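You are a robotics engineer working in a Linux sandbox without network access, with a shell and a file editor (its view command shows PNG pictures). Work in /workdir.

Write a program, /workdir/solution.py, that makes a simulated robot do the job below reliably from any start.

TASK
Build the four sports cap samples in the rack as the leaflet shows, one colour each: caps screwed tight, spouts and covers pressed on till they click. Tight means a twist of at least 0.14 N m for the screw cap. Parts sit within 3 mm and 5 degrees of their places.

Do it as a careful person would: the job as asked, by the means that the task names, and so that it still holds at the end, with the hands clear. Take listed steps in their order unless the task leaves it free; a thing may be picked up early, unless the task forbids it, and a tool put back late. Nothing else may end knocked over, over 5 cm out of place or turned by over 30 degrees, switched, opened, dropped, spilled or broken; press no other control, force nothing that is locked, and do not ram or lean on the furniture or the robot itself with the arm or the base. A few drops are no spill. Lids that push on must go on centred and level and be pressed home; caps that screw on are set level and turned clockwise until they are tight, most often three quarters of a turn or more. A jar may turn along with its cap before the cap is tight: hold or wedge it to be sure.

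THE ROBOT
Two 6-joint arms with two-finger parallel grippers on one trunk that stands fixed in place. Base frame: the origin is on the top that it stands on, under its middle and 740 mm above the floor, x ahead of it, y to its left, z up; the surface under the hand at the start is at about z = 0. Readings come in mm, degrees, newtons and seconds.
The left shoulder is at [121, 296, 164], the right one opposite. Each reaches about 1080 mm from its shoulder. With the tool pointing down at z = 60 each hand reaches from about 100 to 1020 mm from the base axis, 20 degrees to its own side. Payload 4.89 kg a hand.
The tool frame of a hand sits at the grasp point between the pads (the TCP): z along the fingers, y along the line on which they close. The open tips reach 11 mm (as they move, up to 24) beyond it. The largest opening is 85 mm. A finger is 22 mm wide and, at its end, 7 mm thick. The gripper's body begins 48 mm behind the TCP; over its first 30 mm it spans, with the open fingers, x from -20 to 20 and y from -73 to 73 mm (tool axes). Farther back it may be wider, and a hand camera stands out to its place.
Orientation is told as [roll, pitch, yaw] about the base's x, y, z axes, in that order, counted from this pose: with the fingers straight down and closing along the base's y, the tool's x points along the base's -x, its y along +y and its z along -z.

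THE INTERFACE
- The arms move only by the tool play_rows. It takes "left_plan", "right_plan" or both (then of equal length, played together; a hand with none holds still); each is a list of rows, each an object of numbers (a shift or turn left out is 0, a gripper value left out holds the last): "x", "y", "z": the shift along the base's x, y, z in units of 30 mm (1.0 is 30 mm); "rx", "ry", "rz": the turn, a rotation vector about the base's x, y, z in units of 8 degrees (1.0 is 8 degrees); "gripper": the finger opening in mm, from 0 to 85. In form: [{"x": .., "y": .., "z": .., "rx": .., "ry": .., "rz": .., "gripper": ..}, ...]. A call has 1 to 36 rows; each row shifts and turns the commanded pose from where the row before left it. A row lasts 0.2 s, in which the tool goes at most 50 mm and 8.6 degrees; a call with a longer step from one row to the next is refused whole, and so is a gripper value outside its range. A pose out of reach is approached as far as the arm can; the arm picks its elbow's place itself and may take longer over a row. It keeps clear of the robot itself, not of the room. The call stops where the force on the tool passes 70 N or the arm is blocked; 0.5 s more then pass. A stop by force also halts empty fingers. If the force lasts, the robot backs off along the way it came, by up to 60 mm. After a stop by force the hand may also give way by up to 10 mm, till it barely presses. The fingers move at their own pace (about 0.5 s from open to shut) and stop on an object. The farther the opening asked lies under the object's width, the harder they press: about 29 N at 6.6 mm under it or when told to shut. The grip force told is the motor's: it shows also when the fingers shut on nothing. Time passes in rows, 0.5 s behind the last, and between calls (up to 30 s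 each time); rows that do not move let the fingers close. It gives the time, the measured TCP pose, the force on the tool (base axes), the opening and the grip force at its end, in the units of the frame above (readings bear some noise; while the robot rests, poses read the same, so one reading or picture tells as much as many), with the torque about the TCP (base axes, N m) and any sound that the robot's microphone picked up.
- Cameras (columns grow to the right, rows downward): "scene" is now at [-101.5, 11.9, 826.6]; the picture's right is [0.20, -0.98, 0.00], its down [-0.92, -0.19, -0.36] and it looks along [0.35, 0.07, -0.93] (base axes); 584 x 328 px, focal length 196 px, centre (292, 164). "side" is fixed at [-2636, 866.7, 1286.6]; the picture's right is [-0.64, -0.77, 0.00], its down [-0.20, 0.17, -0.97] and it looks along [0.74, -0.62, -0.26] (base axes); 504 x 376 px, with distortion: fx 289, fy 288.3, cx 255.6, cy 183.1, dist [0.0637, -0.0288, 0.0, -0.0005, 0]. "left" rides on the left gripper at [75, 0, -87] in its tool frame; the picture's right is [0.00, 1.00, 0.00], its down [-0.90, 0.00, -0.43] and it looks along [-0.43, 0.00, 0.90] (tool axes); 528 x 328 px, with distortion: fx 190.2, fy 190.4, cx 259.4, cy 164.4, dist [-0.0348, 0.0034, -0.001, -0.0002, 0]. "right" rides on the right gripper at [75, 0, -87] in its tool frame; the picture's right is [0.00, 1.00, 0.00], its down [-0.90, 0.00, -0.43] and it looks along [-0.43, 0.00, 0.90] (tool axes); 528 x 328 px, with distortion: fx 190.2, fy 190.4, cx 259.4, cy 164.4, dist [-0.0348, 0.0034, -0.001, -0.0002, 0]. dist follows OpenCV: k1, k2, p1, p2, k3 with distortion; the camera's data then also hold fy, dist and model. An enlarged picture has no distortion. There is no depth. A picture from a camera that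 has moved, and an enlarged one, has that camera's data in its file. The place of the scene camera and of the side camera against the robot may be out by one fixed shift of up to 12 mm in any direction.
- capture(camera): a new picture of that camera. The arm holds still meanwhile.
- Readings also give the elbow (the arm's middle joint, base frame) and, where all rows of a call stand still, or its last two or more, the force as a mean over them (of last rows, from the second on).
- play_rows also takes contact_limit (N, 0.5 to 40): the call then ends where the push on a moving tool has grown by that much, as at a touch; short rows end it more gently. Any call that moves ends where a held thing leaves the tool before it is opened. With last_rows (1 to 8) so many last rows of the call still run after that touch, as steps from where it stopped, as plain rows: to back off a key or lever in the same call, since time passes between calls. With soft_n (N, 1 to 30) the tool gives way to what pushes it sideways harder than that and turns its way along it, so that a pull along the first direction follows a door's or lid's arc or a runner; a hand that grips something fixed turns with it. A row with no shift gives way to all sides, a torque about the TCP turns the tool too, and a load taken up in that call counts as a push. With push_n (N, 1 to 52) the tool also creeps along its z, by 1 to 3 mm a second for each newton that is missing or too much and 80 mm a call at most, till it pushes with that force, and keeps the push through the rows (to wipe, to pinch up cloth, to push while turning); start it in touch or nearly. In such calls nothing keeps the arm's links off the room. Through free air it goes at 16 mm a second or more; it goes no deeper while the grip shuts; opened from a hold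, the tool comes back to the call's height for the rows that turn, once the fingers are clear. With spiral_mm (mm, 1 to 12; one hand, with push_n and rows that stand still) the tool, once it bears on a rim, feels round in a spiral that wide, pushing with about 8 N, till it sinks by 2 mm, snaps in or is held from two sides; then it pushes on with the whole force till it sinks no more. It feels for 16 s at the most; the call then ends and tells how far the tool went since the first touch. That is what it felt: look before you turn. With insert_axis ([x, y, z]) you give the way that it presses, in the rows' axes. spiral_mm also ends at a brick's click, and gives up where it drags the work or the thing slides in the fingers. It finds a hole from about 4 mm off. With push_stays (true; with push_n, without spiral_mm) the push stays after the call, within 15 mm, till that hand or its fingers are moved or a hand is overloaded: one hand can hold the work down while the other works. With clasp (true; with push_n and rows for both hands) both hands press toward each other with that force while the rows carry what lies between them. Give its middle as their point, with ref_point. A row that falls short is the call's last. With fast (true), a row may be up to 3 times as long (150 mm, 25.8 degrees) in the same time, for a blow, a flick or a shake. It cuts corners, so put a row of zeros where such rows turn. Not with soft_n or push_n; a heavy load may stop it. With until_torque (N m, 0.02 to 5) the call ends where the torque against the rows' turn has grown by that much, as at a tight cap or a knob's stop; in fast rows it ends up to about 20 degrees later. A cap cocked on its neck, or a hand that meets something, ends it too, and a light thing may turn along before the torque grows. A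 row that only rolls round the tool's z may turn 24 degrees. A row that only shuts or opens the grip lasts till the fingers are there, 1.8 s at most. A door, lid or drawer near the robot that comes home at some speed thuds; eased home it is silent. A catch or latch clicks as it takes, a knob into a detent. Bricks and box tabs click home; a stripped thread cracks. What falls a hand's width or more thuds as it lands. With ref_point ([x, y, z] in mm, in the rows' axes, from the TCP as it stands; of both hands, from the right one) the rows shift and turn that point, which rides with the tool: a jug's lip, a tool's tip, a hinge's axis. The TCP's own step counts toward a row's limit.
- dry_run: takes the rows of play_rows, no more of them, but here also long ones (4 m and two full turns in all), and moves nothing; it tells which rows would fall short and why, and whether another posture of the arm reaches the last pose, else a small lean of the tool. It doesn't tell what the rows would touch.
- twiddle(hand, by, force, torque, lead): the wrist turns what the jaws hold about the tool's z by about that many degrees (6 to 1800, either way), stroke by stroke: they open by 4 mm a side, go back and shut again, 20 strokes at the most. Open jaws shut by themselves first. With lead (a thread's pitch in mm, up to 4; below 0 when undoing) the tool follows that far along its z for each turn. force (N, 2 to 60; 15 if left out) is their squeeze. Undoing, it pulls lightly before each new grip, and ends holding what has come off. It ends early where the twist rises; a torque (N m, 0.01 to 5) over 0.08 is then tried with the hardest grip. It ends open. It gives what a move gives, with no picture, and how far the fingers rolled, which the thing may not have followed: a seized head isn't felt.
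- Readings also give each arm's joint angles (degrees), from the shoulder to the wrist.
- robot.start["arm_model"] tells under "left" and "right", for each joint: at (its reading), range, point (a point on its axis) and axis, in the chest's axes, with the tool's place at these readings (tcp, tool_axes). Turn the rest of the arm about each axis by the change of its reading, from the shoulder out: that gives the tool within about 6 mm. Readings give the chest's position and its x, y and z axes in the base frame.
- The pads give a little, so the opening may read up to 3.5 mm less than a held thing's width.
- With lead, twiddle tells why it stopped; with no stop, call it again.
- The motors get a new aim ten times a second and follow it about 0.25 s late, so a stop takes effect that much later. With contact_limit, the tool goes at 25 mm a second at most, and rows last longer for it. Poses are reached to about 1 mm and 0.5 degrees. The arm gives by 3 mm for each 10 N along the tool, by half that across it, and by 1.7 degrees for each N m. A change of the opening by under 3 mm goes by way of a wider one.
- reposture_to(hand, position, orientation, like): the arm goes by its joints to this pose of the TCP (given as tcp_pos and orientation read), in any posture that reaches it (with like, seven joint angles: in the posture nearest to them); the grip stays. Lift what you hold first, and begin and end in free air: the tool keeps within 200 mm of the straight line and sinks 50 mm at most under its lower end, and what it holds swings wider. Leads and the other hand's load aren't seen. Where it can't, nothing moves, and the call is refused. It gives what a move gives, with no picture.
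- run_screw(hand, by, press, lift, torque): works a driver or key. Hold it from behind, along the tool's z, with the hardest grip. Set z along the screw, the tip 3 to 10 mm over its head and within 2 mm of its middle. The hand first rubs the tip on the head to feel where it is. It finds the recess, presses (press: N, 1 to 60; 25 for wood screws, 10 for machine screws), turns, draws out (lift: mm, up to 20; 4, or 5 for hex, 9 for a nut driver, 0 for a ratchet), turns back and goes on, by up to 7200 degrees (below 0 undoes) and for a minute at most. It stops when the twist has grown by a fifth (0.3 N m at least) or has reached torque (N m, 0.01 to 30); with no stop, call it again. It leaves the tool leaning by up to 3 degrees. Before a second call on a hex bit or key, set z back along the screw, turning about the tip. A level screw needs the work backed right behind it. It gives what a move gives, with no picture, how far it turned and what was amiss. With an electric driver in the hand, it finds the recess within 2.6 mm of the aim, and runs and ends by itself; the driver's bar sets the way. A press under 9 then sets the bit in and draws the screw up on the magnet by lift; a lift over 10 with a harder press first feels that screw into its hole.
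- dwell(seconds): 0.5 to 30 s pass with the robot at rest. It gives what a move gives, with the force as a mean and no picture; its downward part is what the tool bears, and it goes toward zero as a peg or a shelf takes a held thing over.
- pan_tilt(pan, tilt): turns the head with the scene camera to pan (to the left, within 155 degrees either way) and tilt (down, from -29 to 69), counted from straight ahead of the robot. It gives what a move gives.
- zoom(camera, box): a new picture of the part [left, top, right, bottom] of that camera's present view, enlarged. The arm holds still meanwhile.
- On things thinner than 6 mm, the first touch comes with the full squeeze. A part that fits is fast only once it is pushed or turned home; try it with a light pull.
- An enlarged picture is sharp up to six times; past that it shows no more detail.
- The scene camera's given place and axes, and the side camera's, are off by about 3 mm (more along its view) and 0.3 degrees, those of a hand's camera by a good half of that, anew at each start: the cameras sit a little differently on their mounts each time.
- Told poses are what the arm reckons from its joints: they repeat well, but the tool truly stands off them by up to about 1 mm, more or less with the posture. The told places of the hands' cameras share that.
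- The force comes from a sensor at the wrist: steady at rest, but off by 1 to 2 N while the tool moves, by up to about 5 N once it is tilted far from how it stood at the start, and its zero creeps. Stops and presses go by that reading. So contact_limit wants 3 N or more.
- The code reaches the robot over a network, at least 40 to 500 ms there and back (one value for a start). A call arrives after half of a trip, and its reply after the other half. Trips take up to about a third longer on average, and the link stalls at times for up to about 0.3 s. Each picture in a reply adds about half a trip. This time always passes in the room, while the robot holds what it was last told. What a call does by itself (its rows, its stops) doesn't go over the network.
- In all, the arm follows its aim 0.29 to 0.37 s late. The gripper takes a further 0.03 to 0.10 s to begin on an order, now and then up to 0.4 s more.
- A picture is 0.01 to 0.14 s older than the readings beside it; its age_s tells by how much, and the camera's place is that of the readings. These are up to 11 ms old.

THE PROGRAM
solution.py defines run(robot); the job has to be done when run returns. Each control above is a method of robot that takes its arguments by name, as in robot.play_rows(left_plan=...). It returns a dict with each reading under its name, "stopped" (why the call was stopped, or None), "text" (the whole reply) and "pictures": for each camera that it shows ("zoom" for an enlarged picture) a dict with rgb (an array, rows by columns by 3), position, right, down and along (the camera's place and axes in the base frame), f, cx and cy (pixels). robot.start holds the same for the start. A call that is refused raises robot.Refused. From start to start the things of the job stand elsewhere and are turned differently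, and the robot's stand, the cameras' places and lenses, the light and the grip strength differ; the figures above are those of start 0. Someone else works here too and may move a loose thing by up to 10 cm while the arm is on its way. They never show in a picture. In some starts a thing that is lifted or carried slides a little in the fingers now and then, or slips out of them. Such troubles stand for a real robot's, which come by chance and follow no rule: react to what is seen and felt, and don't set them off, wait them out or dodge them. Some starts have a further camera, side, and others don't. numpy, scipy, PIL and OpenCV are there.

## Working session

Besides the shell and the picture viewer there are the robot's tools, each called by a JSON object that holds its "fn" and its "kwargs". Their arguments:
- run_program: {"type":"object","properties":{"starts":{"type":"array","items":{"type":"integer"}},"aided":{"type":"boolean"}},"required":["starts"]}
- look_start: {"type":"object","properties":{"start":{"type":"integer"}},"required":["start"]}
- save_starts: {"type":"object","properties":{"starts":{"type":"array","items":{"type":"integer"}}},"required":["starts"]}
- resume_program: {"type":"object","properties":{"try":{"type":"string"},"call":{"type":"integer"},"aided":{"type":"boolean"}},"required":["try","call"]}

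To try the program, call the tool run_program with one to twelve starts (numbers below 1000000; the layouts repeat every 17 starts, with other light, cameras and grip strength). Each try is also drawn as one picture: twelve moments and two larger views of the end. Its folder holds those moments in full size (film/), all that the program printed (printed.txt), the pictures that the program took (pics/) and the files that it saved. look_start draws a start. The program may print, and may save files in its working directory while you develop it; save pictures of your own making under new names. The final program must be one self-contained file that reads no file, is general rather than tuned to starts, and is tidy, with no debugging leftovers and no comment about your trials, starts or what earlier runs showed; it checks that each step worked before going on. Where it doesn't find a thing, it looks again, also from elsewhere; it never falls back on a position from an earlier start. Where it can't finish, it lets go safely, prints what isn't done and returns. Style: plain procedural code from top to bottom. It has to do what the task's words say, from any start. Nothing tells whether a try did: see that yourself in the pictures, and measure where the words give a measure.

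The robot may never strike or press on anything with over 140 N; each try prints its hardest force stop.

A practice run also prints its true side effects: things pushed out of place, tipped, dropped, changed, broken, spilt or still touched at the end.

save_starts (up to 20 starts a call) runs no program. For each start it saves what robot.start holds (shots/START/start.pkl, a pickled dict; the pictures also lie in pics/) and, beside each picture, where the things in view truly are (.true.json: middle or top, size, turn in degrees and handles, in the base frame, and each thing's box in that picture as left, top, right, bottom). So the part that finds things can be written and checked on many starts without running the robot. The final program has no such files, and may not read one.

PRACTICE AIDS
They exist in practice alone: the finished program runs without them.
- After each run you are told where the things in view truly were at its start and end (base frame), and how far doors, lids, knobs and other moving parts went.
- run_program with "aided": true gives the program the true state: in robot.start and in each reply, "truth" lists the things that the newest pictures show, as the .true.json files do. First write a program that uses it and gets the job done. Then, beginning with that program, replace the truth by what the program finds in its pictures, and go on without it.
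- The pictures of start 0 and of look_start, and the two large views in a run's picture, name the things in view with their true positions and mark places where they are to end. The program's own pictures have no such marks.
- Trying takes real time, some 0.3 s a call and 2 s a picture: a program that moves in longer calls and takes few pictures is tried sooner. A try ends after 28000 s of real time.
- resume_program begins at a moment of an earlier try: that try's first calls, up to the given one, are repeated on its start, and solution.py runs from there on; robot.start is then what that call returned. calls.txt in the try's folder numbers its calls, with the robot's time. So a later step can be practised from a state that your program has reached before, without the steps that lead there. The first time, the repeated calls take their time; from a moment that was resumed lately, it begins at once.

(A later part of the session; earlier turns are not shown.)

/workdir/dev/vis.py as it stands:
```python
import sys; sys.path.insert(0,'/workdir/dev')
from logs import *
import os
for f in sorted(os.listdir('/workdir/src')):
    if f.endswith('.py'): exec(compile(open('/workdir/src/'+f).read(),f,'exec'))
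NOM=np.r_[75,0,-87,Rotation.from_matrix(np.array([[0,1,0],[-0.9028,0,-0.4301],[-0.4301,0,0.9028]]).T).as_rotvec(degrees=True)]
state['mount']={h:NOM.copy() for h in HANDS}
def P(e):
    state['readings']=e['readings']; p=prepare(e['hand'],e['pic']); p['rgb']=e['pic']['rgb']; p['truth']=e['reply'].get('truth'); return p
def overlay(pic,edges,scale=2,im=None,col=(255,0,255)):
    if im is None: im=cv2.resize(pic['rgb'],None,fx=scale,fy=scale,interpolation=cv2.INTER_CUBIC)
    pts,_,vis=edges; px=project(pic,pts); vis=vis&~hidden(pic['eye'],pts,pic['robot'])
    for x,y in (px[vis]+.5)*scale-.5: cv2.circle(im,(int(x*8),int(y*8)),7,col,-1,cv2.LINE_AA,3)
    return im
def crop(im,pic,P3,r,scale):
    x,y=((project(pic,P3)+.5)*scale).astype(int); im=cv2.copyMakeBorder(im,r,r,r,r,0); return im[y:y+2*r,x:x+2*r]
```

```bash
cd /workdir && ls && cat build.sh && wc -l src/* && diff -r dev/src_039 src
```

```text
build.sh
dev
mont.py
pics
runs
shots
solution.py
src
start0
#!/bin/bash
# ./build.sh dev [extra.py] | final
cd /workdir
python3 - "$@" <<'P'
import sys,glob,re
parts=[open(f).read().rstrip()+'\n' for f in sorted(glob.glob('src/*.py'))]
s='\n\n'.join(parts)
if sys.argv[1]=='final':
    s=''.join(l for l in s.splitlines(True) if not l.rstrip().endswith('#DEV'))
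else:
    s=''.join(l.replace('print(','dprint(') if l.rstrip().endswith('#DEV') else l for l in s.splitlines(True))
    s+=open('dev/rec.py').read()
    for f in sys.argv[2:]: s+='\n'+open(f).read()
open('solution.py','w').write(s); compile(s,'solution.py','exec'); print(len(s.splitlines()),'lines')
P
   80 src/00_head.py
  184 src/10_arm.py
  184 src/20_motion.py
  201 src/30_picture.py
  125 src/35_world.py
  293 src/40_find.py
  182 src/45_look.py
  285 src/50_carry.py
  388 src/60_build.py
 1922 total
diff -r dev/src_039/00_head.py src/00_head.py
74a75,76
> # The weights of log red, green and blue that best tell a grey part from the cream cradle, in light and in shade.
> COOLNESS = np.array([0.22, -1.0, 0.745], np.float32)
diff -r dev/src_039/30_picture.py src/30_picture.py
26a27
>     picture["cool"] = np.log(cv2.GaussianBlur(rgb, (0, 0), 2) + 1) @ COOLNESS
diff -r dev/src_039/40_find.py src/40_find.py
170c170
<     for box in boxes.values() if colour == "grey" else ():
---
>     for name, box in boxes.items() if colour == "grey" else ():
173c173,176
<             pale |= region & (light > 0.72 * np.percentile(light[region & own], 70))
---
>             surface = region & (light > 0.72 * np.percentile(light[region & own], 70))
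>             if name == "cradle":
>                 surface = region & (picture["cool"] < np.median(picture["cool"][surface & own]) + 0.019)
>             pale |= surface
184c187,188
<     ways = [(z, rise, False) for z, rise in poses]
---
>     on_cradle = kind == "preform" and near.get("cradle", 99) < 12.5
>     ways = [(z, rise, False) for z, rise in poses if not on_cradle]
diff -r dev/src_039/50_carry.py src/50_carry.py
76c76,77
<     best = choose(hand, axes, stops, opening, skip, costs=costs, least=-1 if cramped else 2)
---
>     # The fingers need room when shut too, or they would close on something beside the part.
>     best = choose(hand, axes, stops, opening, skip, hand_capsules(GRIP_WIDTH[kind]), costs, -1 if cramped else 2)
98c99
<         cradle, met = fit_cradle([picture], state["cradle"], state["slots"].values(), (6, 6, 2))
---
>         cradle, met = fit_cradle([picture], state["cradle"], state["slots"].values(), (14, 14, 3))
101c102
<         if part_met > 0.4 and preform_colour([picture], *pose) == colour:
---
>         if met + part_met > 0.9 and preform_colour([picture], *pose) == colour:
156a158,161
>         if kind == "preform" and colour in state["slots"]:
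>             # The cradle or the preform in it has shifted, so its slot no longer tells where it lies.
>             survey()
>             del state["slots"][colour]
245c250
<     """Places on the bench with room around them, the roomiest and most central first."""
---
>     """Places on the bench with room around them; the roomiest, near the rack and far from the leaflet, first."""
248a254
>     rank += np.minimum(box_gap(spots, state["boxes"]["leaflet"]), 200)
```

```bash
cd /workdir && cat src/50_carry.py
```

```text
# ---------------------------------------------------------------- picking up and setting down

def lean_of(axis_in_hand):
    """The tilt of the hand at which a part held along this axis stands upright."""
    return -np.degrees(np.arctan2(axis_in_hand[..., 0], -axis_in_hand[..., 2]))


def resting_tilt(axis_in_hand, steepest=50):
    """The tilt at which a held part is put down, and how it then rests.

    It stands (1) if the hand can lean so far. Else it lies (0) or stays upside down (-1).
    """
    lean = lean_of(axis_in_hand)
    if abs(axis_in_hand[1]) > 0.7:
        return 0.0, 0
    quarters = int(abs(lean) >= steepest) + int(abs(lean) > 141)
    return lean - 90 * quarters * np.sign(lean), 1 - quarters


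def grasp_point(kind, pose, axes, offset=0.0):
    """Where the TCP goes so that the pads take the part deeply and miss what it rests on, now and when it is put down.

    The offset runs along a preform, and for the small parts across the pads.
    """
    along, across = (offset, 0.0) if kind == "preform" else (0.0, offset)
    grip = pose[0] + (GRIP_HEIGHT[kind] + along) * pose[1]
    floor = RACK_SIZE[2] * (middle_of(kind, pose)[2] > RACK_SIZE[2] + 4)
    tilt, rests = resting_tilt(pose[1] @ axes, 72 if kind == "preform" else 50)
    height = {1: GRIP_HEIGHT[kind], 0: GRIP_WIDTH[kind] / 2, -1: length_of(kind) - GRIP_HEIGHT[kind]}[rests]
    depths = [(z - 3 - (9 + abs(across)) * np.sqrt(1.0001 - cosine ** 2)) / cosine
              for z, cosine in ((grip[2] - floor, -axes[2, 2]), (height, np.cos(np.radians(tilt))))]
    return grip - (finger_reach(GRIP_WIDTH[kind]) - min(*depths, 12)) * axes[:, 2] + across * axes[:, 0]


def approaches(points, axes):
    """For each tool pose: places on the way to it along the fingers, from the height of travel down."""
    back = axes[:, :, 2] * ((hover_height(axes) - points[:, 2]) / axes[:, 2, 2])[:, None]
    return np.stack([points + share * back for share in (1, 0.7, 0.45, 0.2, 0)], 1)


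def chance(count):
    """Random extra costs that grow with each trouble, so that a way which failed is not tried over and over."""
    return state["random"].uniform(0, 40 * min(state["troubles"], 8), count)


def plan_pick(hand, colour, kind, pose, most, cramped=False):
    """The best grasp with at most this angle to the part's axis, or None.

    Gives (effort, hand, hover posture, tool axes, offset, opening). A cramped part may be taken crosswise, off its
    middle and with less room.
    """
    any_way = abs(pose[1][2]) > 0.7 or (cramped and kind != "preform")
    yaws = azimuth(pose[1]) + np.arange(0, 360, (15 if cramped else 10) if any_way else 180)
    tilts = (0, 20, 30, 40, 45) if kind == "preform" else (0, 15, 30, 45)
    tools = [tool_axes(yaw, tilt) for yaw in yaws for tilt in sorted({*tilts, *np.negative(tilts)})]
    if cramped and kind == "preform":
        tools += [rot(pose[1], roll) @ axes for axes in tools for roll in (-24, -12, 12, 24)]
    offsets = (0,) if not cramped else (-27, -18, -9, 0, 9, 18) if kind == "preform" else (-7, 0, 7)
    grasps = [(axes, offset) for axes in tools for offset in offsets
              if abs(lean_of(pose[1] @ axes)) < most or (cramped and kind != "preform")]
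    if not grasps:
        return None
    axes, offsets = (np.array(column) for column in zip(*grasps))
    if cramped:
        askew = np.abs(np.sin(2 * np.arcsin(0.999 * axes[:, :, 1] @ pose[1]))) + 2 * np.abs(axes[:, 2, 1])
        costs = 35 * np.abs(offsets) / np.abs(offsets).max() + 300 * (1 + axes[:, 2, 2]) + 200 * askew
    else:
        leans = np.abs(lean_of(pose[1] @ axes))
        costs = 5 * np.abs(leans - 48) if kind == "preform" else 5 * leans + 1000 * (leans > 50)
    costs += chance(len(costs))
    stops = approaches(np.array([grasp_point(kind, pose, *grasp) for grasp in grasps]), axes)
    skip = [(colour, kind)]
    if kind == "preform" and colour in state["slots"]:
        skip += ["cradle"] + [(name, kind) for name in state["slots"]]
    opening = GRIP_WIDTH[kind] + (9 if cramped else 19)
    # The fingers need room when shut too, or they would close on something beside the part.
    best = choose(hand, axes, stops, opening, skip, hand_capsules(GRIP_WIDTH[kind]), costs, -1 if cramped else 2)
    return best and (best[0], hand, best[2], *grasps[best[1]], opening)


def plan_place(hand, kind, hold, foot, tilt, yaws, skip=(), turning=False):
    """The best hover posture over the place where a held part's foot is to be, as (effort, posture), or None."""
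    load = part_capsules(kind, *hold)
    axes = np.array([tool_axes(yaw, tilt) for yaw in yaws])
    goal = foot - axes @ hold[0]
    lift = UP * (hover_height(axes, load) - goal[:, 2])[:, None]
    away = -45 * axes[:, :, 2]
    stops = np.stack([goal + lift - 20 * axes[:, :, 0] * (abs(tilt) < 20), goal + lift, goal + lift / 2, goal,
                      goal + away, goal + away + lift / 2, goal + away * [1, 1, 0] + lift], 1)
    best = choose(hand, axes, stops, GRIP_WIDTH[kind] + 12, skip, turning=turning)
    return best and (best[0], best[2])


def locate(hand, colour, kind):
    """Look closely at where a part is thought to be. Gives its pose, or None if it is not there any more."""
    middle = state["last_seen"] = middle_of(kind, state["loose"].pop((colour, kind)))
    picture = look(hand, middle, 85 if kind == "preform" else 17 + 0.7 * length_of(kind))
    if kind == "preform" and colour in state["slots"]:
        cradle, met = fit_cradle([picture], state["cradle"], state["slots"].values(), (14, 14, 3))
        *pose, part_met = fit_part(picture, kind, *slot_pose(cradle, state["slots"][colour]), (2, 2, 1))
        print('  cradle', (cradle - state["cradle"]).round(1), round(met, 2), round(part_met, 2), end='')  #DEV
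        if met + part_met > 0.9 and preform_colour([picture], *pose) == colour:
            set_cradle(cradle)
            state["loose"][colour, kind] = tuple(pose)
        else:
            del state["slots"][colour]
            survey()
            raise Trouble("it is not in its slot")
    else:
        for shade in COLOURS:
            for name, pose in find_parts([picture], shade, 1.1 if shade == colour else 1.45).items():
                if (shade, name) == (colour, kind) or in_frame(picture, project(picture, middle_of(name, pose)), 50):
                    print('  ', shade, name, middle_of(name, pose).round(), round(pose[1][2], 1), end='')  #DEV
                    state["loose"][shade, name] = pose
    return state["loose"].get((colour, kind))


def come_over(hand, colour, kind, posture, opening):
    """Hover over a part and see that it and its neighbours lie as they did. Gives its pose, and its turn since."""
    before = dict(state["loose"])
    go_to(hand, posture, opening)
    was = before[colour, kind]
    if not locate(hand, colour, kind) and state["troubles"] and sample_capsules():
        # A part that was found beside a sample may be hidden by it from here.
        centres, radii, _ = beads(sample_capsules())
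        eye = camera_at(*pose_of(hand), state["mount"][hand])[0]
        if hidden(eye, middle_of(kind, was)[None], (centres, radii + 8))[0]:
            state["loose"][colour, kind] = was
    if (colour, kind) not in state["loose"] or any(
            key not in before or np.linalg.norm(middle_of(key[1], pose) - middle_of(key[1], before[key])) > 9
            or pose[1] @ before[key][1] < 0.97 for key, pose in state["loose"].items()):
        raise Trouble("things are not where they were")
    pose = state["loose"][colour, kind]
    return pose, rot(UP, (azimuth(pose[1]) - azimuth(was[1])) * (abs(pose[1][2]) < 0.7))


def is_holding(hand, kind):
    return -4.5 < opening_of(hand) - GRIP_WIDTH[kind] < 2.5


def pick(colour, kind, hand, posture, axes, offset, opening):
    """Look at a part from above, take it and lift it. Gives the pose that it had."""
    pose, turn = come_over(hand, colour, kind, posture, opening)
    axes = turn @ axes
    hover, grasp = aim_of(hand)[0], grasp_point(kind, pose, axes, offset)
    must(slide(hand, grasp + axes[:, 2] * 45 / axes[2, 2], axes))
    stop = slide(hand, grasp, step=5, rest=1, contact_limit=7)
    deep_enough = np.linalg.norm(pose_of(hand)[0] - grasp) < 6
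    if deep_enough:
        if stop:
            must(slide(hand, pose_of(hand)[0] - 1.5 * axes[:, 2], rest=1))
        tcp, axes = pose_of(hand)
        set_grip(hand, 0)
        print('  width', opening_of(hand), 'lean', round(float(lean_of(pose[1] @ axes))), offset, opening, stop or '', end='')  #DEV
    if not deep_enough or not is_holding(hand, kind):
        set_grip(hand, opening)
        must(slide(hand, hover))
        if kind == "preform" and colour in state["slots"]:
            # The cradle or the preform in it has shifted, so its slot no longer tells where it lies.
            survey()
            del state["slots"][colour]
        raise Trouble("the fingers did not get it")
    foot, axis = state["loose"].pop((colour, kind))
    if kind == "preform":
        state["slots"].pop(colour, None)
    # The pads centre the part, and turn it along or across them.
    grip, axis = (foot + GRIP_HEIGHT[kind] * axis - tcp) @ axes * [1, 0, 1], axis @ axes
    axis = unit(axis * ([0, 1, 0] if abs(axis[1]) > 0.7 else [1, 0, 1]))
    state["held"] = {"hand": hand, "colour": colour, "kind": kind, "foot": grip - GRIP_HEIGHT[kind] * axis,
                     "axis": axis, "tries": 0}
    lifted = aim_of(hand)[0] + 4 * UP, aim_of(hand)[1]
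    must(follow(hand, [lifted] + line(lifted, hover, lifted[1])))
    raise_hand(hand)
    return pose


def room_around(points, skip=()):
    scene = scene_for(HANDS[0], 0, skip, parked=True)
    gaps = [capsule_gaps(points, scene["capsules"]).min(-1)] + [box_gap(points, box) for box in scene["boxes"]]
    return np.min(gaps, 0)


def ways_to_nudge(colour, kind):
    """How shut fingers can move a part into the open, as (tool axes, first touch, pull, force, cost).

    They either draw it by its top or push it from behind with their flat side; chance says which comes first.
    """
    pose, skip, ways = state["loose"][colour, kind], [(colour, kind)], []
    middle, pushing = middle_of(kind, pose), state["random"].uniform() < 0.6
    top = middle + UP * (GRIP_WIDTH[kind] if abs(pose[1][2]) < 0.7 else length_of(kind)) / 2
    body, radii, _ = beads(part_capsules(kind, *pose))
    for yaw in range(0, 360, 15):
        pull = heading(yaw)
        rooms = np.array([np.minimum(room_around(body + far * pull, skip), 50).mean() for far in (0, 10, 30, 55)])
        if rooms.min() > min(rooms[0], radii.max()) - 3:
            behind = np.r_[middle[:2], 16] - (((middle - body) @ pull + radii).max() + 12) * pull
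            ways += [(tool_axes(yaw + half, tilt * (1 if half else -1)), top + ahead * pull, 50 * pull, 15,
                      tilt + 4 * ahead - 4 * rooms.sum() + 500 * pushing)
                     for half in (0, 180) for tilt in (0, 20, 40) for ahead in (-5, 1, 7)]
            ways += [(tool_axes(yaw + turn, tilt), behind, 70 * pull, 5,
                      abs(tilt) - 4 * rooms.sum() + 500 * (not pushing))
                     for turn in (90, 270) for tilt in (-40, -20, 0, 20, 40)]
    return ways


def nudge(colour, kind):
    """Where no grasp fits, move the part with shut fingers. Gives whether a hand could get at it."""
    pose, ways, plans = state["loose"][colour, kind], ways_to_nudge(colour, kind), []
    if not ways:
        return False
    axes, touches, pulls, forces, costs = (np.array(column) for column in zip(*ways))
    costs += chance(len(costs)) / 2
    points = touches - finger_reach(0) * axes[:, :, 2]
    stops = np.concatenate([approaches(points, axes)] + [(points + pulls * k / 3)[:, None] for k in (1, 2, 3)], 1)
    for hand in HANDS:
        plan = choose(hand, axes, stops, 0, [(colour, kind)], costs=costs, least=-4)
        if plan:
            plans.append((*plan, hand))
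    if not plans:
        return False
    _, i, posture, hand = min(plans, key=lambda plan: plan[0])
    moved = come_over(hand, colour, kind, posture, 85)[0]
    point = points[i] + middle_of(kind, moved) - middle_of(kind, pose)
    must(slide(hand, point - 45 * axes[i, :, 2], grip=0))
    slide(hand, point + 12 * axes[i, :, 2], step=2, contact_limit=5)
    slide(hand, aim_of(hand)[0] + pulls[i] - UP, step=3, contact_limit=float(forces[i]))
    print('  nudged', middle_of(kind, pose).round(), pulls[i].round(), axes[i, 2, 2].round(2), pose_of(hand)[0].round(), state["readings"]["stopped"], end='')  #DEV
    state["last_seen"] = middle_of(kind, state["loose"].pop((colour, kind))) + pulls[i] / 2
    must(slide(hand, aim_of(hand)[0] - 45 * axes[i, :, 2]))
    raise_hand(hand)
    return True


def tool_for(foot, axis, axes):
    """The tool pose, turned the least from these axes, that brings the held part to this foot and axis."""
    axes = Rotation.align_vectors(axis, axes @ state["held"]["axis"])[0].as_matrix() @ axes
    return foot - axes @ state["held"]["foot"], axes


def let_go(hand, kind):
    """Open the fingers, draw them back and rise."""
    state["last_seen"], state["held"] = held_pose()[0], None
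    set_grip(hand, GRIP_WIDTH[kind] + 12)
    tcp, axes = aim_of(hand)
    must(slide(hand, tcp - 45 * axes[:, 2], step=15))
    raise_hand(hand)


def free_spots():
    """Places on the bench with room around them; the roomiest, near the rack and far from the leaflet, first."""
    spots = np.array([(x, y, 15.0) for x in range(180, 560, 30) for y in range(-330, 331, 30)])
    room = room_around(spots)
    rank = 4 * np.minimum(room, 90) - np.linalg.norm(spots - on_rack(state["rack"], 0), axis=1) / 4
    rank += np.minimum(box_gap(spots, state["boxes"]["leaflet"]), 200)
    return [spots[i] * [1, 1, 0] for i in np.argsort(-rank) if room[i] > 45]


def plan_set_down(hand):
    """A free spot from which the held part can be taken further, as (hover posture, foot, axis)."""
    held = state["held"]
    colour, kind = held["colour"], held["kind"]
    tilt, rests = resting_tilt(held["axis"], 0 if kind == "preform" else 50)
    for spot in free_spots()[:40]:
        for yaws in [range(0, 360, 10)] if rests else [[yaw] for yaw in range(0, 360, 45)]:
            axis = rests * UP if rests else tool_axes(yaws[0], tilt) @ held["axis"]
            foot = spot + (length_of(kind) if rests else 2 * radius_of(kind)) / 2 * UP - length_of(kind) / 2 * axis
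            plan = plan_place(hand, kind, (held["foot"], held["axis"]), foot, tilt, yaws)
            if plan and (plan_step(colour, kind, (foot, axis)) if rests == 1 or kind == "preform"
                         else plan_pick(hand, colour, kind, (foot, axis), 50 - 90 * rests)):
                return plan[1], foot, axis
    raise Trouble("there is no free spot to put it down")


def set_down(hand):
    """Put the held part on the bench, upright if the grasp allows."""
    held = state["held"]
    posture, foot, axis = plan_set_down(hand)
    go_to(hand, posture)
    goal = foot - aim_of(hand)[1] @ held["foot"]
    must(slide(hand, [goal[0], goal[1], aim_of(hand)[0][2]]))
    must(slide(hand, goal + 15 * UP))
    slide(hand, goal - 4 * UP, step=1.5, contact_limit=4)
    state["loose"][held["colour"], held["kind"]] = foot, axis
    state["aim"][hand] = None
    let_go(hand, held["kind"])
```

```bash
cd /workdir && cat src/00_head.py src/10_arm.py src/20_motion.py src/35_world.py
```

```text
"""Build the four sports cap samples in the rack: preforms, then screw caps, spouts and dust covers.

Everything is found with the hand cameras. Lengths are in mm, angles in degrees, in the robot's base frame.
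"""
import cv2
import numpy as np
from scipy import ndimage
from scipy.spatial.transform import Rotation

# The robot. Capsules are (end, end, radius), boxes are (centre, axes, half size).
UP = np.array([0.0, 0.0, 1.0])
FINGERS_DOWN = np.diag([-1.0, 1.0, -1.0])
HANDS = ("right", "left")
ARM_BASE = np.array([60.0, -420.0, 164.0])
MIRROR = {"right": np.ones(3), "left": np.array([1.0, -1.0, 1.0])}
CLOCKWISE = {"right": 1, "left": -1}
JOINT_LOW = np.array([-170.0, -95, 15, -66, 10, -175])
JOINT_HIGH = np.array([170.0, 112, 164, 273, 170, 175])
JOINT_SWEEP = np.array([1, 1, 1, 0.6, 0.6, 0.3])
ARM_MARGIN = 35
SHOULDER_RADIUS = 74
SHOULDER_SWEEP = 240
PARKED = np.array([[-155.0, -15, 68, 53, 90, 0], [90.0, -15, 45, 30, 90, 0]])
MAST = [((0, 0, 0), (0, 0, 50), 55), ((-100, 0, 110), (40, 0, 110), 35),
        ((0, 0, 120), (-150, 0, 740), 25), ((-130, 0, 740), (-110, 0, 840), 90)]
BENCH = (np.array([330.0, 0, 0]), np.eye(3), np.array([430.0, 640, 10]))
WALL = (np.array([1250.0, 0, 0]), np.eye(3), np.array([500.0, 3000, 3000]))

# Hand places (x, y, yaw) from which the cameras see the whole bench past the arms, and a second set.
SURVEYS = ([("right", 400, -400, -90), ("right", 500, 150, 0), ("right", 150, 50, 0), ("right", 300, 150, 90),
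            ("left", 300, -250, -90), ("left", 350, 450, 90)],
           [("left", 400, 350, 90), ("left", 150, -100, 0), ("right", 300, 300, 120), ("right", 300, -100, 90),
            ("right", 500, -150, 0), ("right", 350, -500, -90)])
SURVEY_HEIGHT = 400
SURVEY_BOX = (115, 0, 405, 180)
TRAVEL_FLOOR = 135

# The parts as (height, radius) outlines of solids of revolution, and the circles that show as edges on them.
KINDS = ("preform", "cap", "spout", "cover")
PROFILE = {"preform": [(0, 0), (0.9, 4.3), (3.3, 8), (7, 10.4), (11.3, 11.25), (74, 11.25), (74, 16.5),
                       (76, 16.5), (76, 12.5), (79, 12.5), (80, 13.6), (90, 13.6), (93, 12.3)],
           "cap": [(0, 16.75), (17.8, 16.75), (19, 15.65), (19, 6), (33, 6), (34, 5.1)],
           "spout": [(0, 8.9), (10, 8.9), (10, 8), (12, 8), (12, 9.5), (17.4, 9.5), (18, 9.05)],
           "cover": [(0, 13.85), (21.5, 12.95), (24, 11.5)]}
OUTLINE = {**PROFILE, "preform": [(0.9, 4.3), (4, 8.6), (11, 11.25), (74, 11.25), (75, 16.5), (77, 12.5), (93, 13.6)]}
RIMS = {"preform": [(74, 16.5), (76, 16.5), (93, 12.3), (93, 10.7)],
        "cap": [(0, 16.6), (0, 14.3), (19, 15.65), (34, 5.1), (34, 3.85)],
        "spout": [(0, 8.9), (0, 6.5), (18, 9.05), (18, 2.75)],
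        "cover": [(0, 13.85), (0, 11.7), (24, 11.5)]}
# How a part can lie on the bench: the height of its middle and the rise of its axis.
LYING = {"preform": [(14.3, 3.5)], "cap": [(16.5, 0), (13.5, -35)], "spout": [(9.3, 1)], "cover": [(13.6, 0)]}
SEAT = {"preform": 8.0, "cap": 85.0, "spout": 104.0, "cover": 104.0}
GRIP_HEIGHT = {"preform": 41.5, "cap": 12.0, "spout": 10.0, "cover": 13.0}
GRIP_WIDTH = {"preform": 23.0, "cap": 33.5, "spout": 19.0, "cover": 27.5}
PITCH = 3.0
TIGHT = 0.17

# The rack, the cradle in which the preforms lie, and the leaflet. PIVOT is the height about which a sample rocks.
PIVOT = 31.0
RACK_SIZE = np.array([270.0, 56.0, 42.0])
HOLES = (-99.0, -33.0, 33.0, 99.0)
HOLE_RADIUS = 12.0
TAG_SIZE = np.array([40.0, 9.0, 42.0])
TAG_SIDE = -21.0
CRADLE_SIZE = np.array([200.0, 100.0, 4.0])
CRADLE_HEIGHT = 24.0
SLOTS = (-75.0, -25.0, 25.0, 75.0)
RAILS = (-26.0, 20.0)
LEAFLET_SIZE = np.array([100.0, 420.0, 300.0])
LEAFLET_LEAN = 27

# Colours as log red and log blue over green, counted from the bench's own colour.
SHADES = {"bench": (0, 0), "grey": (0.1, 0.085), "blue": (-0.08, 0.5), "red": (0.6, 0.13), "yellow": (0.22, -0.4)}
COLOURS = tuple(SHADES)[1:]
# The weights of log red, green and blue that best tell a grey part from the cream cradle, in light and in shade.
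COOLNESS = np.array([0.22, -1.0, 0.745], np.float32)

BORDER = 100

state = {}
# ---------------------------------------------------------------- arm geometry

def rot(axis, degrees):
    return Rotation.from_rotvec(np.radians(degrees) * unit(axis)).as_matrix()


def unit(v):
    v = np.asarray(v, float)
    return v / np.maximum(np.linalg.norm(v, axis=-1, keepdims=True), 1e-9)


def heading(degrees):
    return np.array([np.cos(np.radians(degrees)), np.sin(np.radians(degrees)), 0.0])


def azimuth(v):
    return float(np.degrees(np.arctan2(v[1], v[0])))


def tool_axes(yaw, tilt=0.0):
    """Fingers down, then leaned by tilt toward the heading yaw."""
    return rot(UP, yaw) @ rot([0, 1, 0], -tilt) @ FINGERS_DOWN


def forward(hand, joints):
    """Joint centres and tool pose for rows of six joint angles. The left arm mirrors the right one."""
    a = np.radians(np.atleast_2d(joints)).T
    u = np.stack([np.cos(a[0]), np.sin(a[0]), 0 * a[0]], 1)
    v = np.cross(UP, u)

    def in_plane(angle):
        return np.sin(angle)[:, None] * u + np.cos(angle)[:, None] * UP

    pitch = a[1] + a[2] - a[3] + np.pi / 2
    f = {"base": ARM_BASE + 0 * u, "v": v, "w": in_plane(pitch)}
    f["shoulder"] = f["base"] + 138 * v
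    f["elbow_out"] = f["shoulder"] + 425 * in_plane(a[1])
    f["elbow"] = f["elbow_out"] - 131 * v
    f["wrist1"] = f["elbow"] + 392 * in_plane(a[1] + a[2])
    f["wrist2"] = f["wrist1"] + 127 * v
    f["wrist3"] = f["wrist2"] + 100 * f["w"]
    f["z"] = in_plane(pitch + np.pi / 2) * np.sin(a[4])[:, None] + v * np.cos(a[4])[:, None]
    f["x"] = -f["w"] * np.cos(a[5])[:, None] - np.cross(f["z"], f["w"]) * np.sin(a[5])[:, None]
    f["tcp"] = f["wrist3"] + 242 * f["z"]
    f = {name: value * MIRROR[hand] for name, value in f.items()}
    f["axes"] = np.stack([f["x"], np.cross(f["z"], f["x"]), f["z"]], 2)
    return f


def inverse(hand, tcp, axes):
    """Joint angles for tool poses; nan if out of reach."""
    axes = np.reshape(axes, (-1, 3, 3))
    centre = np.atleast_2d(tcp) * MIRROR[hand] - 242 * axes[:, :, 2] * MIRROR[hand] - ARM_BASE
    z = axes[:, :, 2] * MIRROR[hand] + 0 * centre
    x = axes[:, :, 0] * MIRROR[hand] + 0 * centre
    with np.errstate(invalid="ignore", divide="ignore"):
        pan = np.arctan2(centre[:, 1], centre[:, 0]) - np.arcsin(134 / np.hypot(centre[:, 0], centre[:, 1]))
        u = np.stack([np.cos(pan), np.sin(pan), 0 * pan], 1)
        v = np.cross(UP, u)
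        bend = np.arccos(np.clip((z * v).sum(1), -1, 1))
        w = np.cross((z - v * np.cos(bend)[:, None]) / np.sin(bend)[:, None], v)
        out, high = ((centre - 100 * w) * u).sum(1), (centre - 100 * w)[:, 2]
        elbow = np.arccos((out ** 2 + high ** 2 - 425 ** 2 - 392 ** 2) / (2 * 425 * 392))
        lift = np.arctan2(out, high) - np.arctan2(392 * np.sin(elbow), 425 + 392 * np.cos(elbow))
        pitch = lift + elbow + np.pi / 2 - np.arctan2((w * u).sum(1), w[:, 2])
        roll = np.arctan2(-(np.cross(z, w) * x).sum(1), -(w * x).sum(1))
        middle = (JOINT_LOW + JOINT_HIGH) / 2
        return (np.degrees(np.stack([pan, lift, elbow, pitch, bend, roll], 1)) - middle + 180) % 360 - 180 + middle


def finger_reach(opening):
    """How far the finger tips stand beyond the TCP."""
    return 24.3 - 13 * (min(max(opening, 0), 85) / 85) ** 2.6


def hand_capsules(opening):
    """The gripper as (end, end, radius) in tool axes."""
    y, z = opening / 2, finger_reach(opening)
    knuckle = -63 - 0.3 * opening
    parts = [((0, -24, -85), (0, 24, -85), 22), ((0, 0, -68), (0, 0, -68), 21),
             ((81, 0, -100), (81, 0, -100), 19), ((45, 0, -118), (62, 0, -110), 9),
             ((-42, 0, -97), (-42, 0, -108), 19)]
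    for side in (-1, 1):
        parts.append(((0, side * (y + 25), z - 48), (0, side * 62, knuckle), 11))
        parts.append(((0, side * (y + 12), z - 44), (0, side * (y + 12), z - 44), 13))
        for x in (-1, 1):
            parts.append(((5 * x, side * (y + 6), z - 6), (5 * x, side * (y + 6), z - 36), 6.5))
            parts.append(((12 * x, side * (y + 8), z - 58), (12 * x, side * 14, -78), 7))
    return parts


def link_capsules(f):
    """The arm's links as (end, end, radius), from the column to the gripper's body."""
    return [(f["base"] - 140 * UP, f["base"] + 20 * UP, 62),
            (f["shoulder"] - 100 * f["v"], f["shoulder"] + 20 * f["v"], 60),
            (0.9 * f["shoulder"] + 0.1 * f["elbow_out"], f["elbow_out"], 50),
            (f["elbow"] + 10 * f["v"], f["elbow"] + 140 * f["v"], 57),
            (f["elbow"], f["wrist1"], 40),
            (f["wrist1"] - 20 * f["v"], f["wrist1"] + 120 * f["v"], 40),
            (f["wrist2"] - 10 * f["w"], f["wrist2"] + 110 * f["w"], 40),
            (f["wrist3"] - 20 * f["z"], f["tcp"] - 178 * f["z"], 40),
            (f["tcp"] - 160 * f["z"], f["tcp"] - 118 * f["z"], 40)]


def arm_capsules(hand, joints, opening):
    """Links and gripper of one arm in one posture, in the base frame."""
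    f = forward(hand, joints)
    tcp, axes = f["tcp"][0], f["axes"][0]
    return ([(a[0], b[0], r) for a, b, r in link_capsules(f)]
            + [(tcp + axes @ a, tcp + axes @ b, r) for a, b, r in hand_capsules(opening)])


def beads(capsules):
    """Capsules as strings of spheres: centres, radii and the capsule that each one belongs to."""
    centres, radii, owner = [], [], []
    for i, (a, b, r) in enumerate(capsules):
        a, b = np.asarray(a, float), np.asarray(b, float)
        length = np.nanmax(np.r_[np.linalg.norm(np.atleast_2d(b - a), axis=1), 0])
        for t in np.linspace(0, 1, int(np.ceil(length / (1.1 * r))) + 1):
            centres.append(a + t * (b - a))
            radii.append(r)
            owner.append(i)
    return np.stack(centres, -2), np.array(radii, float), np.array(owner)


def capsule_gaps(points, capsules):
    """Distance from each point to each capsule's surface."""
    a, b, r = (np.array(column, np.float32) for column in zip(*capsules))
    p = points.reshape(-1, 3).astype(np.float32)
    d = b - a
    dd = (d * d).sum(1) + 1e-6
    along = p @ d.T - (a * d).sum(1)
    t = np.clip(along / dd, 0, 1)
    square = (p * p).sum(1)[:, None] - 2 * (p @ a.T) + (a * a).sum(1) - t * (2 * along - t * dd)
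    return (np.sqrt(np.maximum(square, 0)) - r).reshape(points.shape[:-1] + (len(r),))


def box_gap(points, box):
    centre, axes, half = box
    d = np.abs((points - centre) @ axes) - half
    return np.linalg.norm(np.maximum(d, 0), axis=-1) + np.minimum(d.max(-1), 0)


def clearance(hand, joints, opening, scene, load=()):
    """The least room, in mm, that the arm and its load have in each posture; below 0 it may not stand there."""
    joints = np.atleast_2d(joints)
    room = np.full(len(joints), -99.0)
    with np.errstate(invalid="ignore"):
        valid = ((joints > JOINT_LOW + 3) & (joints < JOINT_HIGH - 3)).all(1)
    for first in range(0, valid.sum(), 150):
        rows = np.flatnonzero(valid)[first:first + 150]
        f = forward(hand, joints[rows])
        links = link_capsules(f)
        link_centres, link_radii, link_owner = beads(links[1:])
        local, hand_radii, _ = beads(hand_capsules(opening) + list(load))
        centres = np.concatenate([link_centres, f["tcp"][:, None] + local @ f["axes"].transpose(0, 2, 1)], 1)
        radii = np.r_[link_radii, hand_radii]
        owner = np.r_[link_owner + 1, np.full(len(hand_radii), len(links))]
        is_link = owner < len(links) - 1

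        gap = centres[..., 2] - scene["floor"] * (owner >= 4)
        gap = np.minimum(gap, capsule_gaps(centres, scene["capsules"]).min(-1))
        for box in scene["boxes"]:
            gap = np.minimum(gap, box_gap(centres, box))
        # The shoulder's place is known best, so it may pass closer than the other links.
        gap = np.where(owner == 1, 4 * (gap - SHOULDER_RADIUS), gap - radii - 6 * is_link)
        if scene["arm"]:
            other = capsule_gaps(centres, scene["arm"])
            gap = np.minimum(gap, other[..., :len(links) - 1].min(-1) - radii - ARM_MARGIN)
            gap = np.minimum(gap, other[..., len(links) - 1:].min(-1) - radii - ARM_MARGIN * is_link)

        # The controller refuses postures that bring the wrist or the hand near the arm's own shoulder.
        outer = owner >= 5
        own = np.full((len(rows), outer.sum()), 999.0)
        for a, b, r in links[:3]:
            d = (b - a)[:, None]
            rel = centres[:, outer] - a[:, None]
            t = np.clip((rel * d).sum(2) / (d * d).sum(2), 0, 1)
            own = np.minimum(own, np.linalg.norm(rel - t[..., None] * d, axis=2) - r)
        own = (own - radii[outer] - np.where(is_link[outer], 43, 36)).min(1)
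        # Rows cannot steer a wrist that stands right over the column.
        aside = 3 * (np.hypot(*(f["wrist3"] - f["base"])[:, :2].T) - 141)
        room[rows] = np.min([gap.min(1), aside, np.where(own < 0, own - 2, 16 + 2 * own)], 0)
    return room
# ---------------------------------------------------------------- moving the arms

class Trouble(Exception):
    """A step did not go as planned."""


def order(name, **arguments):
    """Call the robot and keep its newest readings."""
    try:
        reply = getattr(state["robot"], name)(**arguments)
    except state["robot"].Refused as refusal:
        raise Trouble(str(refusal))
    if "left_tcp_pos" in reply:
        state["readings"] = reply
    return reply


def reading(hand, name):
    return np.array(state["readings"][f"{hand}_{name}"], float)


def joints_of(hand):
    return np.delete(reading(hand, "joint angles"), 2)


def opening_of(hand):
    return float(reading(hand, "opening"))


def pose_of(hand):
    turn = Rotation.from_euler("xyz", reading(hand, "orientation"), degrees=True).as_matrix()
    return reading(hand, "tcp_pos"), turn @ FINGERS_DOWN


def aim_of(hand):
    """The commanded pose, from which the next row starts."""
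    return state["aim"].get(hand) or pose_of(hand)


def other(hand):
    return "left" if hand == "right" else "right"


def turn_between(axes_from, axes_to):
    return np.degrees(Rotation.from_matrix(axes_to @ axes_from.T).as_rotvec())


def follow(hand, poses, grip=None, **options):
    """Play one row for each pose. Gives the reason why the arm stopped early, or None."""
    rows, last = [], aim_of(hand)
    for pose in poses:
        step = np.r_[(pose[0] - last[0]) / 30, turn_between(last[1], pose[1]) / 8]
        rows.append(dict(zip(("x", "y", "z", "rx", "ry", "rz"), map(float, step))))
        last = pose
    if grip is not None:
        rows[0]["gripper"] = float(grip)
    for first in range(0, len(rows), 36):
        reply = order("play_rows", **{f"{hand}_plan": rows[first:first + 36]}, **options)
        state["sounds"] += str(reply.get("heard", ""))
        stop = reply["stopped"] or next((key for key in reply if "out of reach" in key), None)
        if stop:
            state["aim"][hand] = None
            return stop
    state["aim"][hand] = None if "push_n" in options else last
    return None


def line(start, tcp, axes, step=30.0, turn=7.0):
    """Evenly spaced poses along a straight move."""
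    shift, twist = tcp - start[0], turn_between(start[1], axes)
    count = max(1, int(np.ceil(max(np.linalg.norm(shift) / step, np.linalg.norm(twist) / turn))))
    return [(start[0] + shift * t, Rotation.from_rotvec(twist * t, degrees=True).as_matrix() @ start[1])
            for t in np.arange(1, count + 1) / count]


def slide(hand, tcp, axes=None, step=30.0, rest=0, **options):
    """A straight move, then some rows at rest. Gives the reason why the arm stopped early, or None."""
    start = aim_of(hand)
    poses = line(start, np.asarray(tcp, float), start[1] if axes is None else axes, step)
    return follow(hand, poses + poses[-1:] * rest, **options)


def must(stop):
    if stop:
        raise Trouble(stop)


def settle_at(hand, tcp, axes):
    """Go to a nearby pose and trim away what the joints' friction leaves over."""
    must(slide(hand, tcp, axes, step=10, rest=2))
    for _ in range(2):
        at, turned = pose_of(hand)
        if np.linalg.norm((tcp - at)[:2]) < 0.5:
            break
        aim = aim_of(hand)
        twist = Rotation.from_rotvec(0.5 * turn_between(turned, axes), degrees=True).as_matrix()
        must(slide(hand, aim[0] + 0.7 * (tcp - at), twist @ aim[1], rest=2))


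def set_grip(hand, opening):
    order("play_rows", **{f"{hand}_plan": [{"gripper": float(opening)}]})
    return opening_of(hand)


def between(a, b, step=2.5):
    count = max(1, int(np.ceil(np.abs((b - a) * JOINT_SWEEP).max() / step)))
    return a + (b - a) * (np.arange(1, count + 1) / count)[:, None]


def find_path(hand, start, goal, opening, scene, load):
    """Corners of a clear joint path: two random trees grown toward each other, then pulled straight."""
    ends = np.array([start, goal])
    room_at_ends = clearance(hand, ends, opening, scene, load)
    wanted = 12 + 8 * (state["troubles"] % 4)

    def free_part(a, b):
        points = between(a, b)
        from_ends = np.linalg.norm((points[:, None] - ends) * JOINT_SWEEP, axis=2)
        need = np.minimum((room_at_ends - 2 + 0.4 * from_ends).min(1), wanted)
        good = clearance(hand, points, opening, scene, load) >= need
        return points[:len(points) if good.all() else int(np.argmin(good))], good.all()

    def is_free(a, b):
        return free_part(a, b)[1]

    def grow(tree, target):
        nodes, parents = tree
        near = int(np.argmin(np.linalg.norm((np.array(nodes) - target) * JOINT_SWEEP, axis=1)))
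        points, arrived = free_part(nodes[near], target)
        for point in list(points[:-1][::-6][::-1]) + [target] * int(arrived):
            nodes.append(point)
            parents.append(near)
            near = len(nodes) - 1
        return arrived

    def branch(tree):
        path, i = [], len(tree[0]) - 1
        while i >= 0:
            path.append(tree[0][i])
            i = tree[1][i]
        return path

    if is_free(start, goal):
        return [start, goal]
    random = state["random"]
    trees = [([start], [-1]), ([goal], [-1])]
    for attempt in range(2500):
        mine, theirs = trees[attempt % 2], trees[1 - attempt % 2]
        around = start + (goal - start) * random.uniform() if attempt % 4 < 2 else random.choice(mine[0])
        target = around + random.normal(size=6) * min(12 + attempt / 12, 45)
        target[1:3] -= random.uniform(0, 25, 2)
        size = len(mine[0])
        grow(mine, np.clip(target, JOINT_LOW + 5, JOINT_HIGH - 5))
        if len(mine[0]) > size and grow(theirs, mine[0][-1]):
            break
    else:
        raise Trouble(f"no clear way for the {hand} arm")
    path = branch(trees[0])[::-1] + branch(trees[1])[1:]
    corners, i = [start], 0
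    while i < len(path) - 1:
        i = next((j for j in range(len(path) - 1, i + 1, -1) if is_free(path[i], path[j])), i + 1)
        corners.append(path[i])
    return corners


def travel(hand, goal, grip=None):
    """Move an arm to a posture along a clear path."""
    start = joints_of(hand)
    if np.linalg.norm(aim_of(hand)[0] - pose_of(hand)[0]) > 1.5:
        state["aim"][hand] = None
    opening = opening_of(hand) if grip is None else max(grip, opening_of(hand))
    corners = find_path(hand, start, goal, opening, scene_for(hand, state["floor"]), load_of(hand))
    poses = []
    for a, b in zip(corners, corners[1:]):
        f = forward(hand, between(a, b, 1.0))
        shift = np.linalg.norm(np.diff(f["tcp"], axis=0), axis=1).max(initial=0)
        twist = np.linalg.norm(np.diff(f["axes"], axis=0), axis=(1, 2)).max(initial=0) * 40.6
        count = int(np.ceil(len(f["tcp"]) * max(shift / 44, twist / 8, 0.11)))
        f = forward(hand, a + np.outer(np.r_[1:count + 1, count] / count, b - a))
        for pose in zip(f["tcp"], f["axes"]):
            poses += line(poses[-1] if poses else aim_of(hand), *pose, step=48, turn=8.5)
    must(follow(hand, poses + poses[-1:], grip))
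    if np.abs(joints_of(hand) - goal).max() > 6:
        raise Trouble(f"the {hand} arm is not in the planned posture")
# ---------------------------------------------------------------- what stands where

def length_of(kind):
    return PROFILE[kind][-1][0]


def radius_of(kind):
    return max(radius for _, radius in PROFILE[kind])


def middle_of(kind, pose):
    return pose[0] + pose[1] * length_of(kind) / 2


def part_capsules(kind, foot, axis):
    spans = {"preform": [(11.5, 75, 11.5), (76, 81, 17.5)], "cap": [(9.5, 9.5, 19), (22, 30, 7)],
             "spout": [(9, 9, 12.5)], "cover": [(12, 12, 17.5)]}
    return [(foot + low * axis, foot + high * axis, radius) for low, high, radius in spans[kind]]


def box_at(place, size):
    """The box of a thing that stands on the bench at place (x, y, yaw)."""
    return np.array([place[0], place[1], size[2] / 2]), rot(UP, place[2]), np.array(size) / 2


def hole_of(colour, z):
    return on_rack(state["rack"], state["holes"][colour], 0.0, z)


def sample_capsules(skip=()):
    return [capsule for colour, kind in state["built"] if colour not in skip
            for capsule in part_capsules(kind, hole_of(colour, SEAT[kind]), UP)]


def rail_capsules():
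    """The cradle's two rails with their teeth."""
    cradle = state["cradle"]
    rails = [(on_rack(cradle, -95, y, 8), on_rack(cradle, 95, y, 8), 5) for y in RAILS]
    return rails + [(on_rack(cradle, x + side, y, 12), on_rack(cradle, x + side, y, 24), 4)
                    for x in SLOTS for side in (-15, 15) for y in RAILS]


def load_of(hand):
    """The part in this hand as capsules in tool axes."""
    held = state["held"]
    return part_capsules(held["kind"], held["foot"], held["axis"]) if held and held["hand"] == hand else []


def held_pose():
    """Foot and axis of the held part in the base frame."""
    tcp, axes = pose_of(state["held"]["hand"])
    return tcp + axes @ state["held"]["foot"], axes @ state["held"]["axis"]


def scene_for(hand, floor, skip=(), parked=False):
    """All that an arm has to keep clear of, but for the boxes, samples and parts named in skip."""
    loose = [capsule for key, pose in state["loose"].items() if key not in skip
             for capsule in part_capsules(key[1], *pose)]
    rails = rail_capsules() if "cradle" in state["boxes"] and "cradle" not in skip and floor < 50 else []
    return {"floor": floor, "capsules": MAST + loose + rails + sample_capsules(skip),
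            "boxes": [WALL] + [box for name, box in state["boxes"].items() if name not in skip],
            "arm": arm_capsules(other(hand), parking(other(hand)) if parked else joints_of(other(hand)), 85)}


def can_swing_to(hand, angles):
    """Whether the shoulder can swing to these angles without passing through a sample."""
    pans = np.arange(-170.0, 171, 2)
    f = forward(hand, np.outer(pans, [1, 0, 0, 0, 0, 0]))
    blocked = pans[capsule_gaps(f["shoulder"] + 20 * f["v"], MAST + sample_capsules()).min(1) < SHOULDER_RADIUS + 3]
    now = joints_of(hand)[0]
    return (angles > blocked[blocked < now].max(initial=-180)) & (angles < blocked[blocked > now].min(initial=180))


def hems_in(hand, colour):
    """Whether this sample will stand where the shoulder swings."""
    return "rack" in state["boxes"] and np.hypot(*(hole_of(colour, 0) - ARM_BASE * MIRROR[hand])[:2]) < SHOULDER_SWEEP


def parking(hand):
    """An arm parks on its outer side, unless the samples would shut it in there."""
    inner = any(hems_in(hand, colour) for colour in COLOURS)
    return PARKED[int(inner)] if can_swing_to(hand, PARKED[int(inner), 0]) else PARKED[int(not inner)]


def is_parked(hand):
    return np.abs(joints_of(hand) - parking(hand)).max() < 7


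def go_to(hand, posture, grip=None):
    """Park the other arm, then move this one."""
    if not is_parked(other(hand)):
        travel(other(hand), parking(other(hand)))
    travel(hand, posture, None if load_of(hand) else grip)


def choose(hand, axes, stops, opening, skip=(), load=(), costs=0.0, least=2, turning=False):
    """The best of several ways to visit a place, as (effort, its number, its first posture), or None.

    Each way has its tool axes and the places that the tool passes, with at least this much room. For turning,
    the wrist should be wound back and have room all round.
    """
    scene = scene_for(hand, -10, skip, parked=True)
    joints = np.stack([inverse(hand, stop, axes) for stop in np.swapaxes(stops, 0, 1)], 1)
    room = clearance(hand, joints.reshape(-1, 6), opening, scene, load).reshape(len(axes), -1).min(1)
    smooth = np.abs(np.diff(joints, axis=1)).max((1, 2), initial=0) < 35
    effort = (costs + np.abs((joints[:, 0] - joints_of(hand)) * JOINT_SWEEP).max(1) + 15 * np.maximum(14 - room, 0)
              + 3 * np.maximum(np.abs(joints[:, 0, 4] - 90) - 55, 0))
    if turning:
        effort += 0.5 * CLOCKWISE[hand] * joints[:, 0, 5] + 90 + 600 * np.mean(room < least)
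    effort = np.where(smooth & (room > least) & can_swing_to(hand, joints[:, 0, 0]), effort, np.inf)
    i = int(np.argmin(effort))
    return (effort[i], i, joints[i, 0]) if np.isfinite(effort[i]) else None


def hover_height(axes, load=()):
    """The height of the TCP at which the hand and its load clear all that stands on the bench."""
    centres, radii, _ = beads(hand_capsules(20) + list(load))
    return TRAVEL_FLOOR + 10 - (axes[..., 2, :] @ centres.T - radii).min(-1)


def raise_hand(hand):
    tcp, axes = aim_of(hand)
    height = hover_height(axes, load_of(hand))
    if tcp[2] < height - 2:
        must(slide(hand, [tcp[0], tcp[1], height]))
```

```bash
cd /workdir && cat dev/t_plans.py; cat dev/ed.py
```

```text
import sys,glob,pickle,copy; sys.path.insert(0,'/workdir/dev')
from vis import *
import multiprocessing as mp
def one(d):
    L=pickle.load(open(d+'/log.pkl','rb')); R=[]
    for i,e in enumerate(L):
        if 'come_over' not in e['tag']: continue
        nxt=L[min(i+1,len(L)-1)]['state']; state.update(copy.deepcopy(e['state'])); state['readings']=e['readings']; state['troubles']=0
        h=nxt['held']
        if not h: 
            if not d.endswith('043_start15') or e['call']!=69: continue
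            key=('blue','preform'); pose=L[i+1]['state']['loose'].get(key) or (e['state']['last_seen']-46.5*heading(16),heading(16))
        else:
            key=(h['colour'],h['kind']); pose=next((x['state']['loose'][key] for x in L[i-1::-1] if key in x['state']['loose']),None)
            if pose is None: continue
        state['loose'][key]=pose; state['held']=None
        w=plan_step(*key,pose); mode='direct'
        if not w: w=plan_any_pick(*key,pose,False); mode='roomy'
        if not w: w=plan_any_pick(*key,pose,True); mode='cramped'
        R.append((d[-12:],e['call'],key,mode if w else 'none',w and w[1],w and w[3].round(2).tolist(),w and w[4]))
    return R
R=sum(mp.Pool(2).map(one,sorted(glob.glob('/workdir/runs/034_*')[:6]+glob.glob('/workdir/runs/038_*')+glob.glob('/workdir/runs/043_*')),1),[])
pickle.dump(R,open(sys.argv[1],'wb'))
if len(sys.argv)>2:
    O=pickle.load(open(sys.argv[2],'rb')); print(len(R),'same',sum(a==b for a,b in zip(O,R)))
    for a,b in zip(O,R):
        if a[3]!=b[3] or (a[0].endswith('start15') and a[1]==69): print(*a[:3],a[3],a[6],'->',b[3],b[6])
def sub(p,pairs):
    p='/workdir/src/'+p; s=open(p).read()
    for a,b in pairs:
        assert a in s,(p,a); s=s.replace(a,b)
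    open(p,'w').write(s)
def cut(p,a,b,new):
    p='/workdir/src/'+p; s=open(p).read(); i=s.index(a); j=s.index(b,i) if b else len(s); open(p,'w').write(s[:i]+new+s[j:])
```

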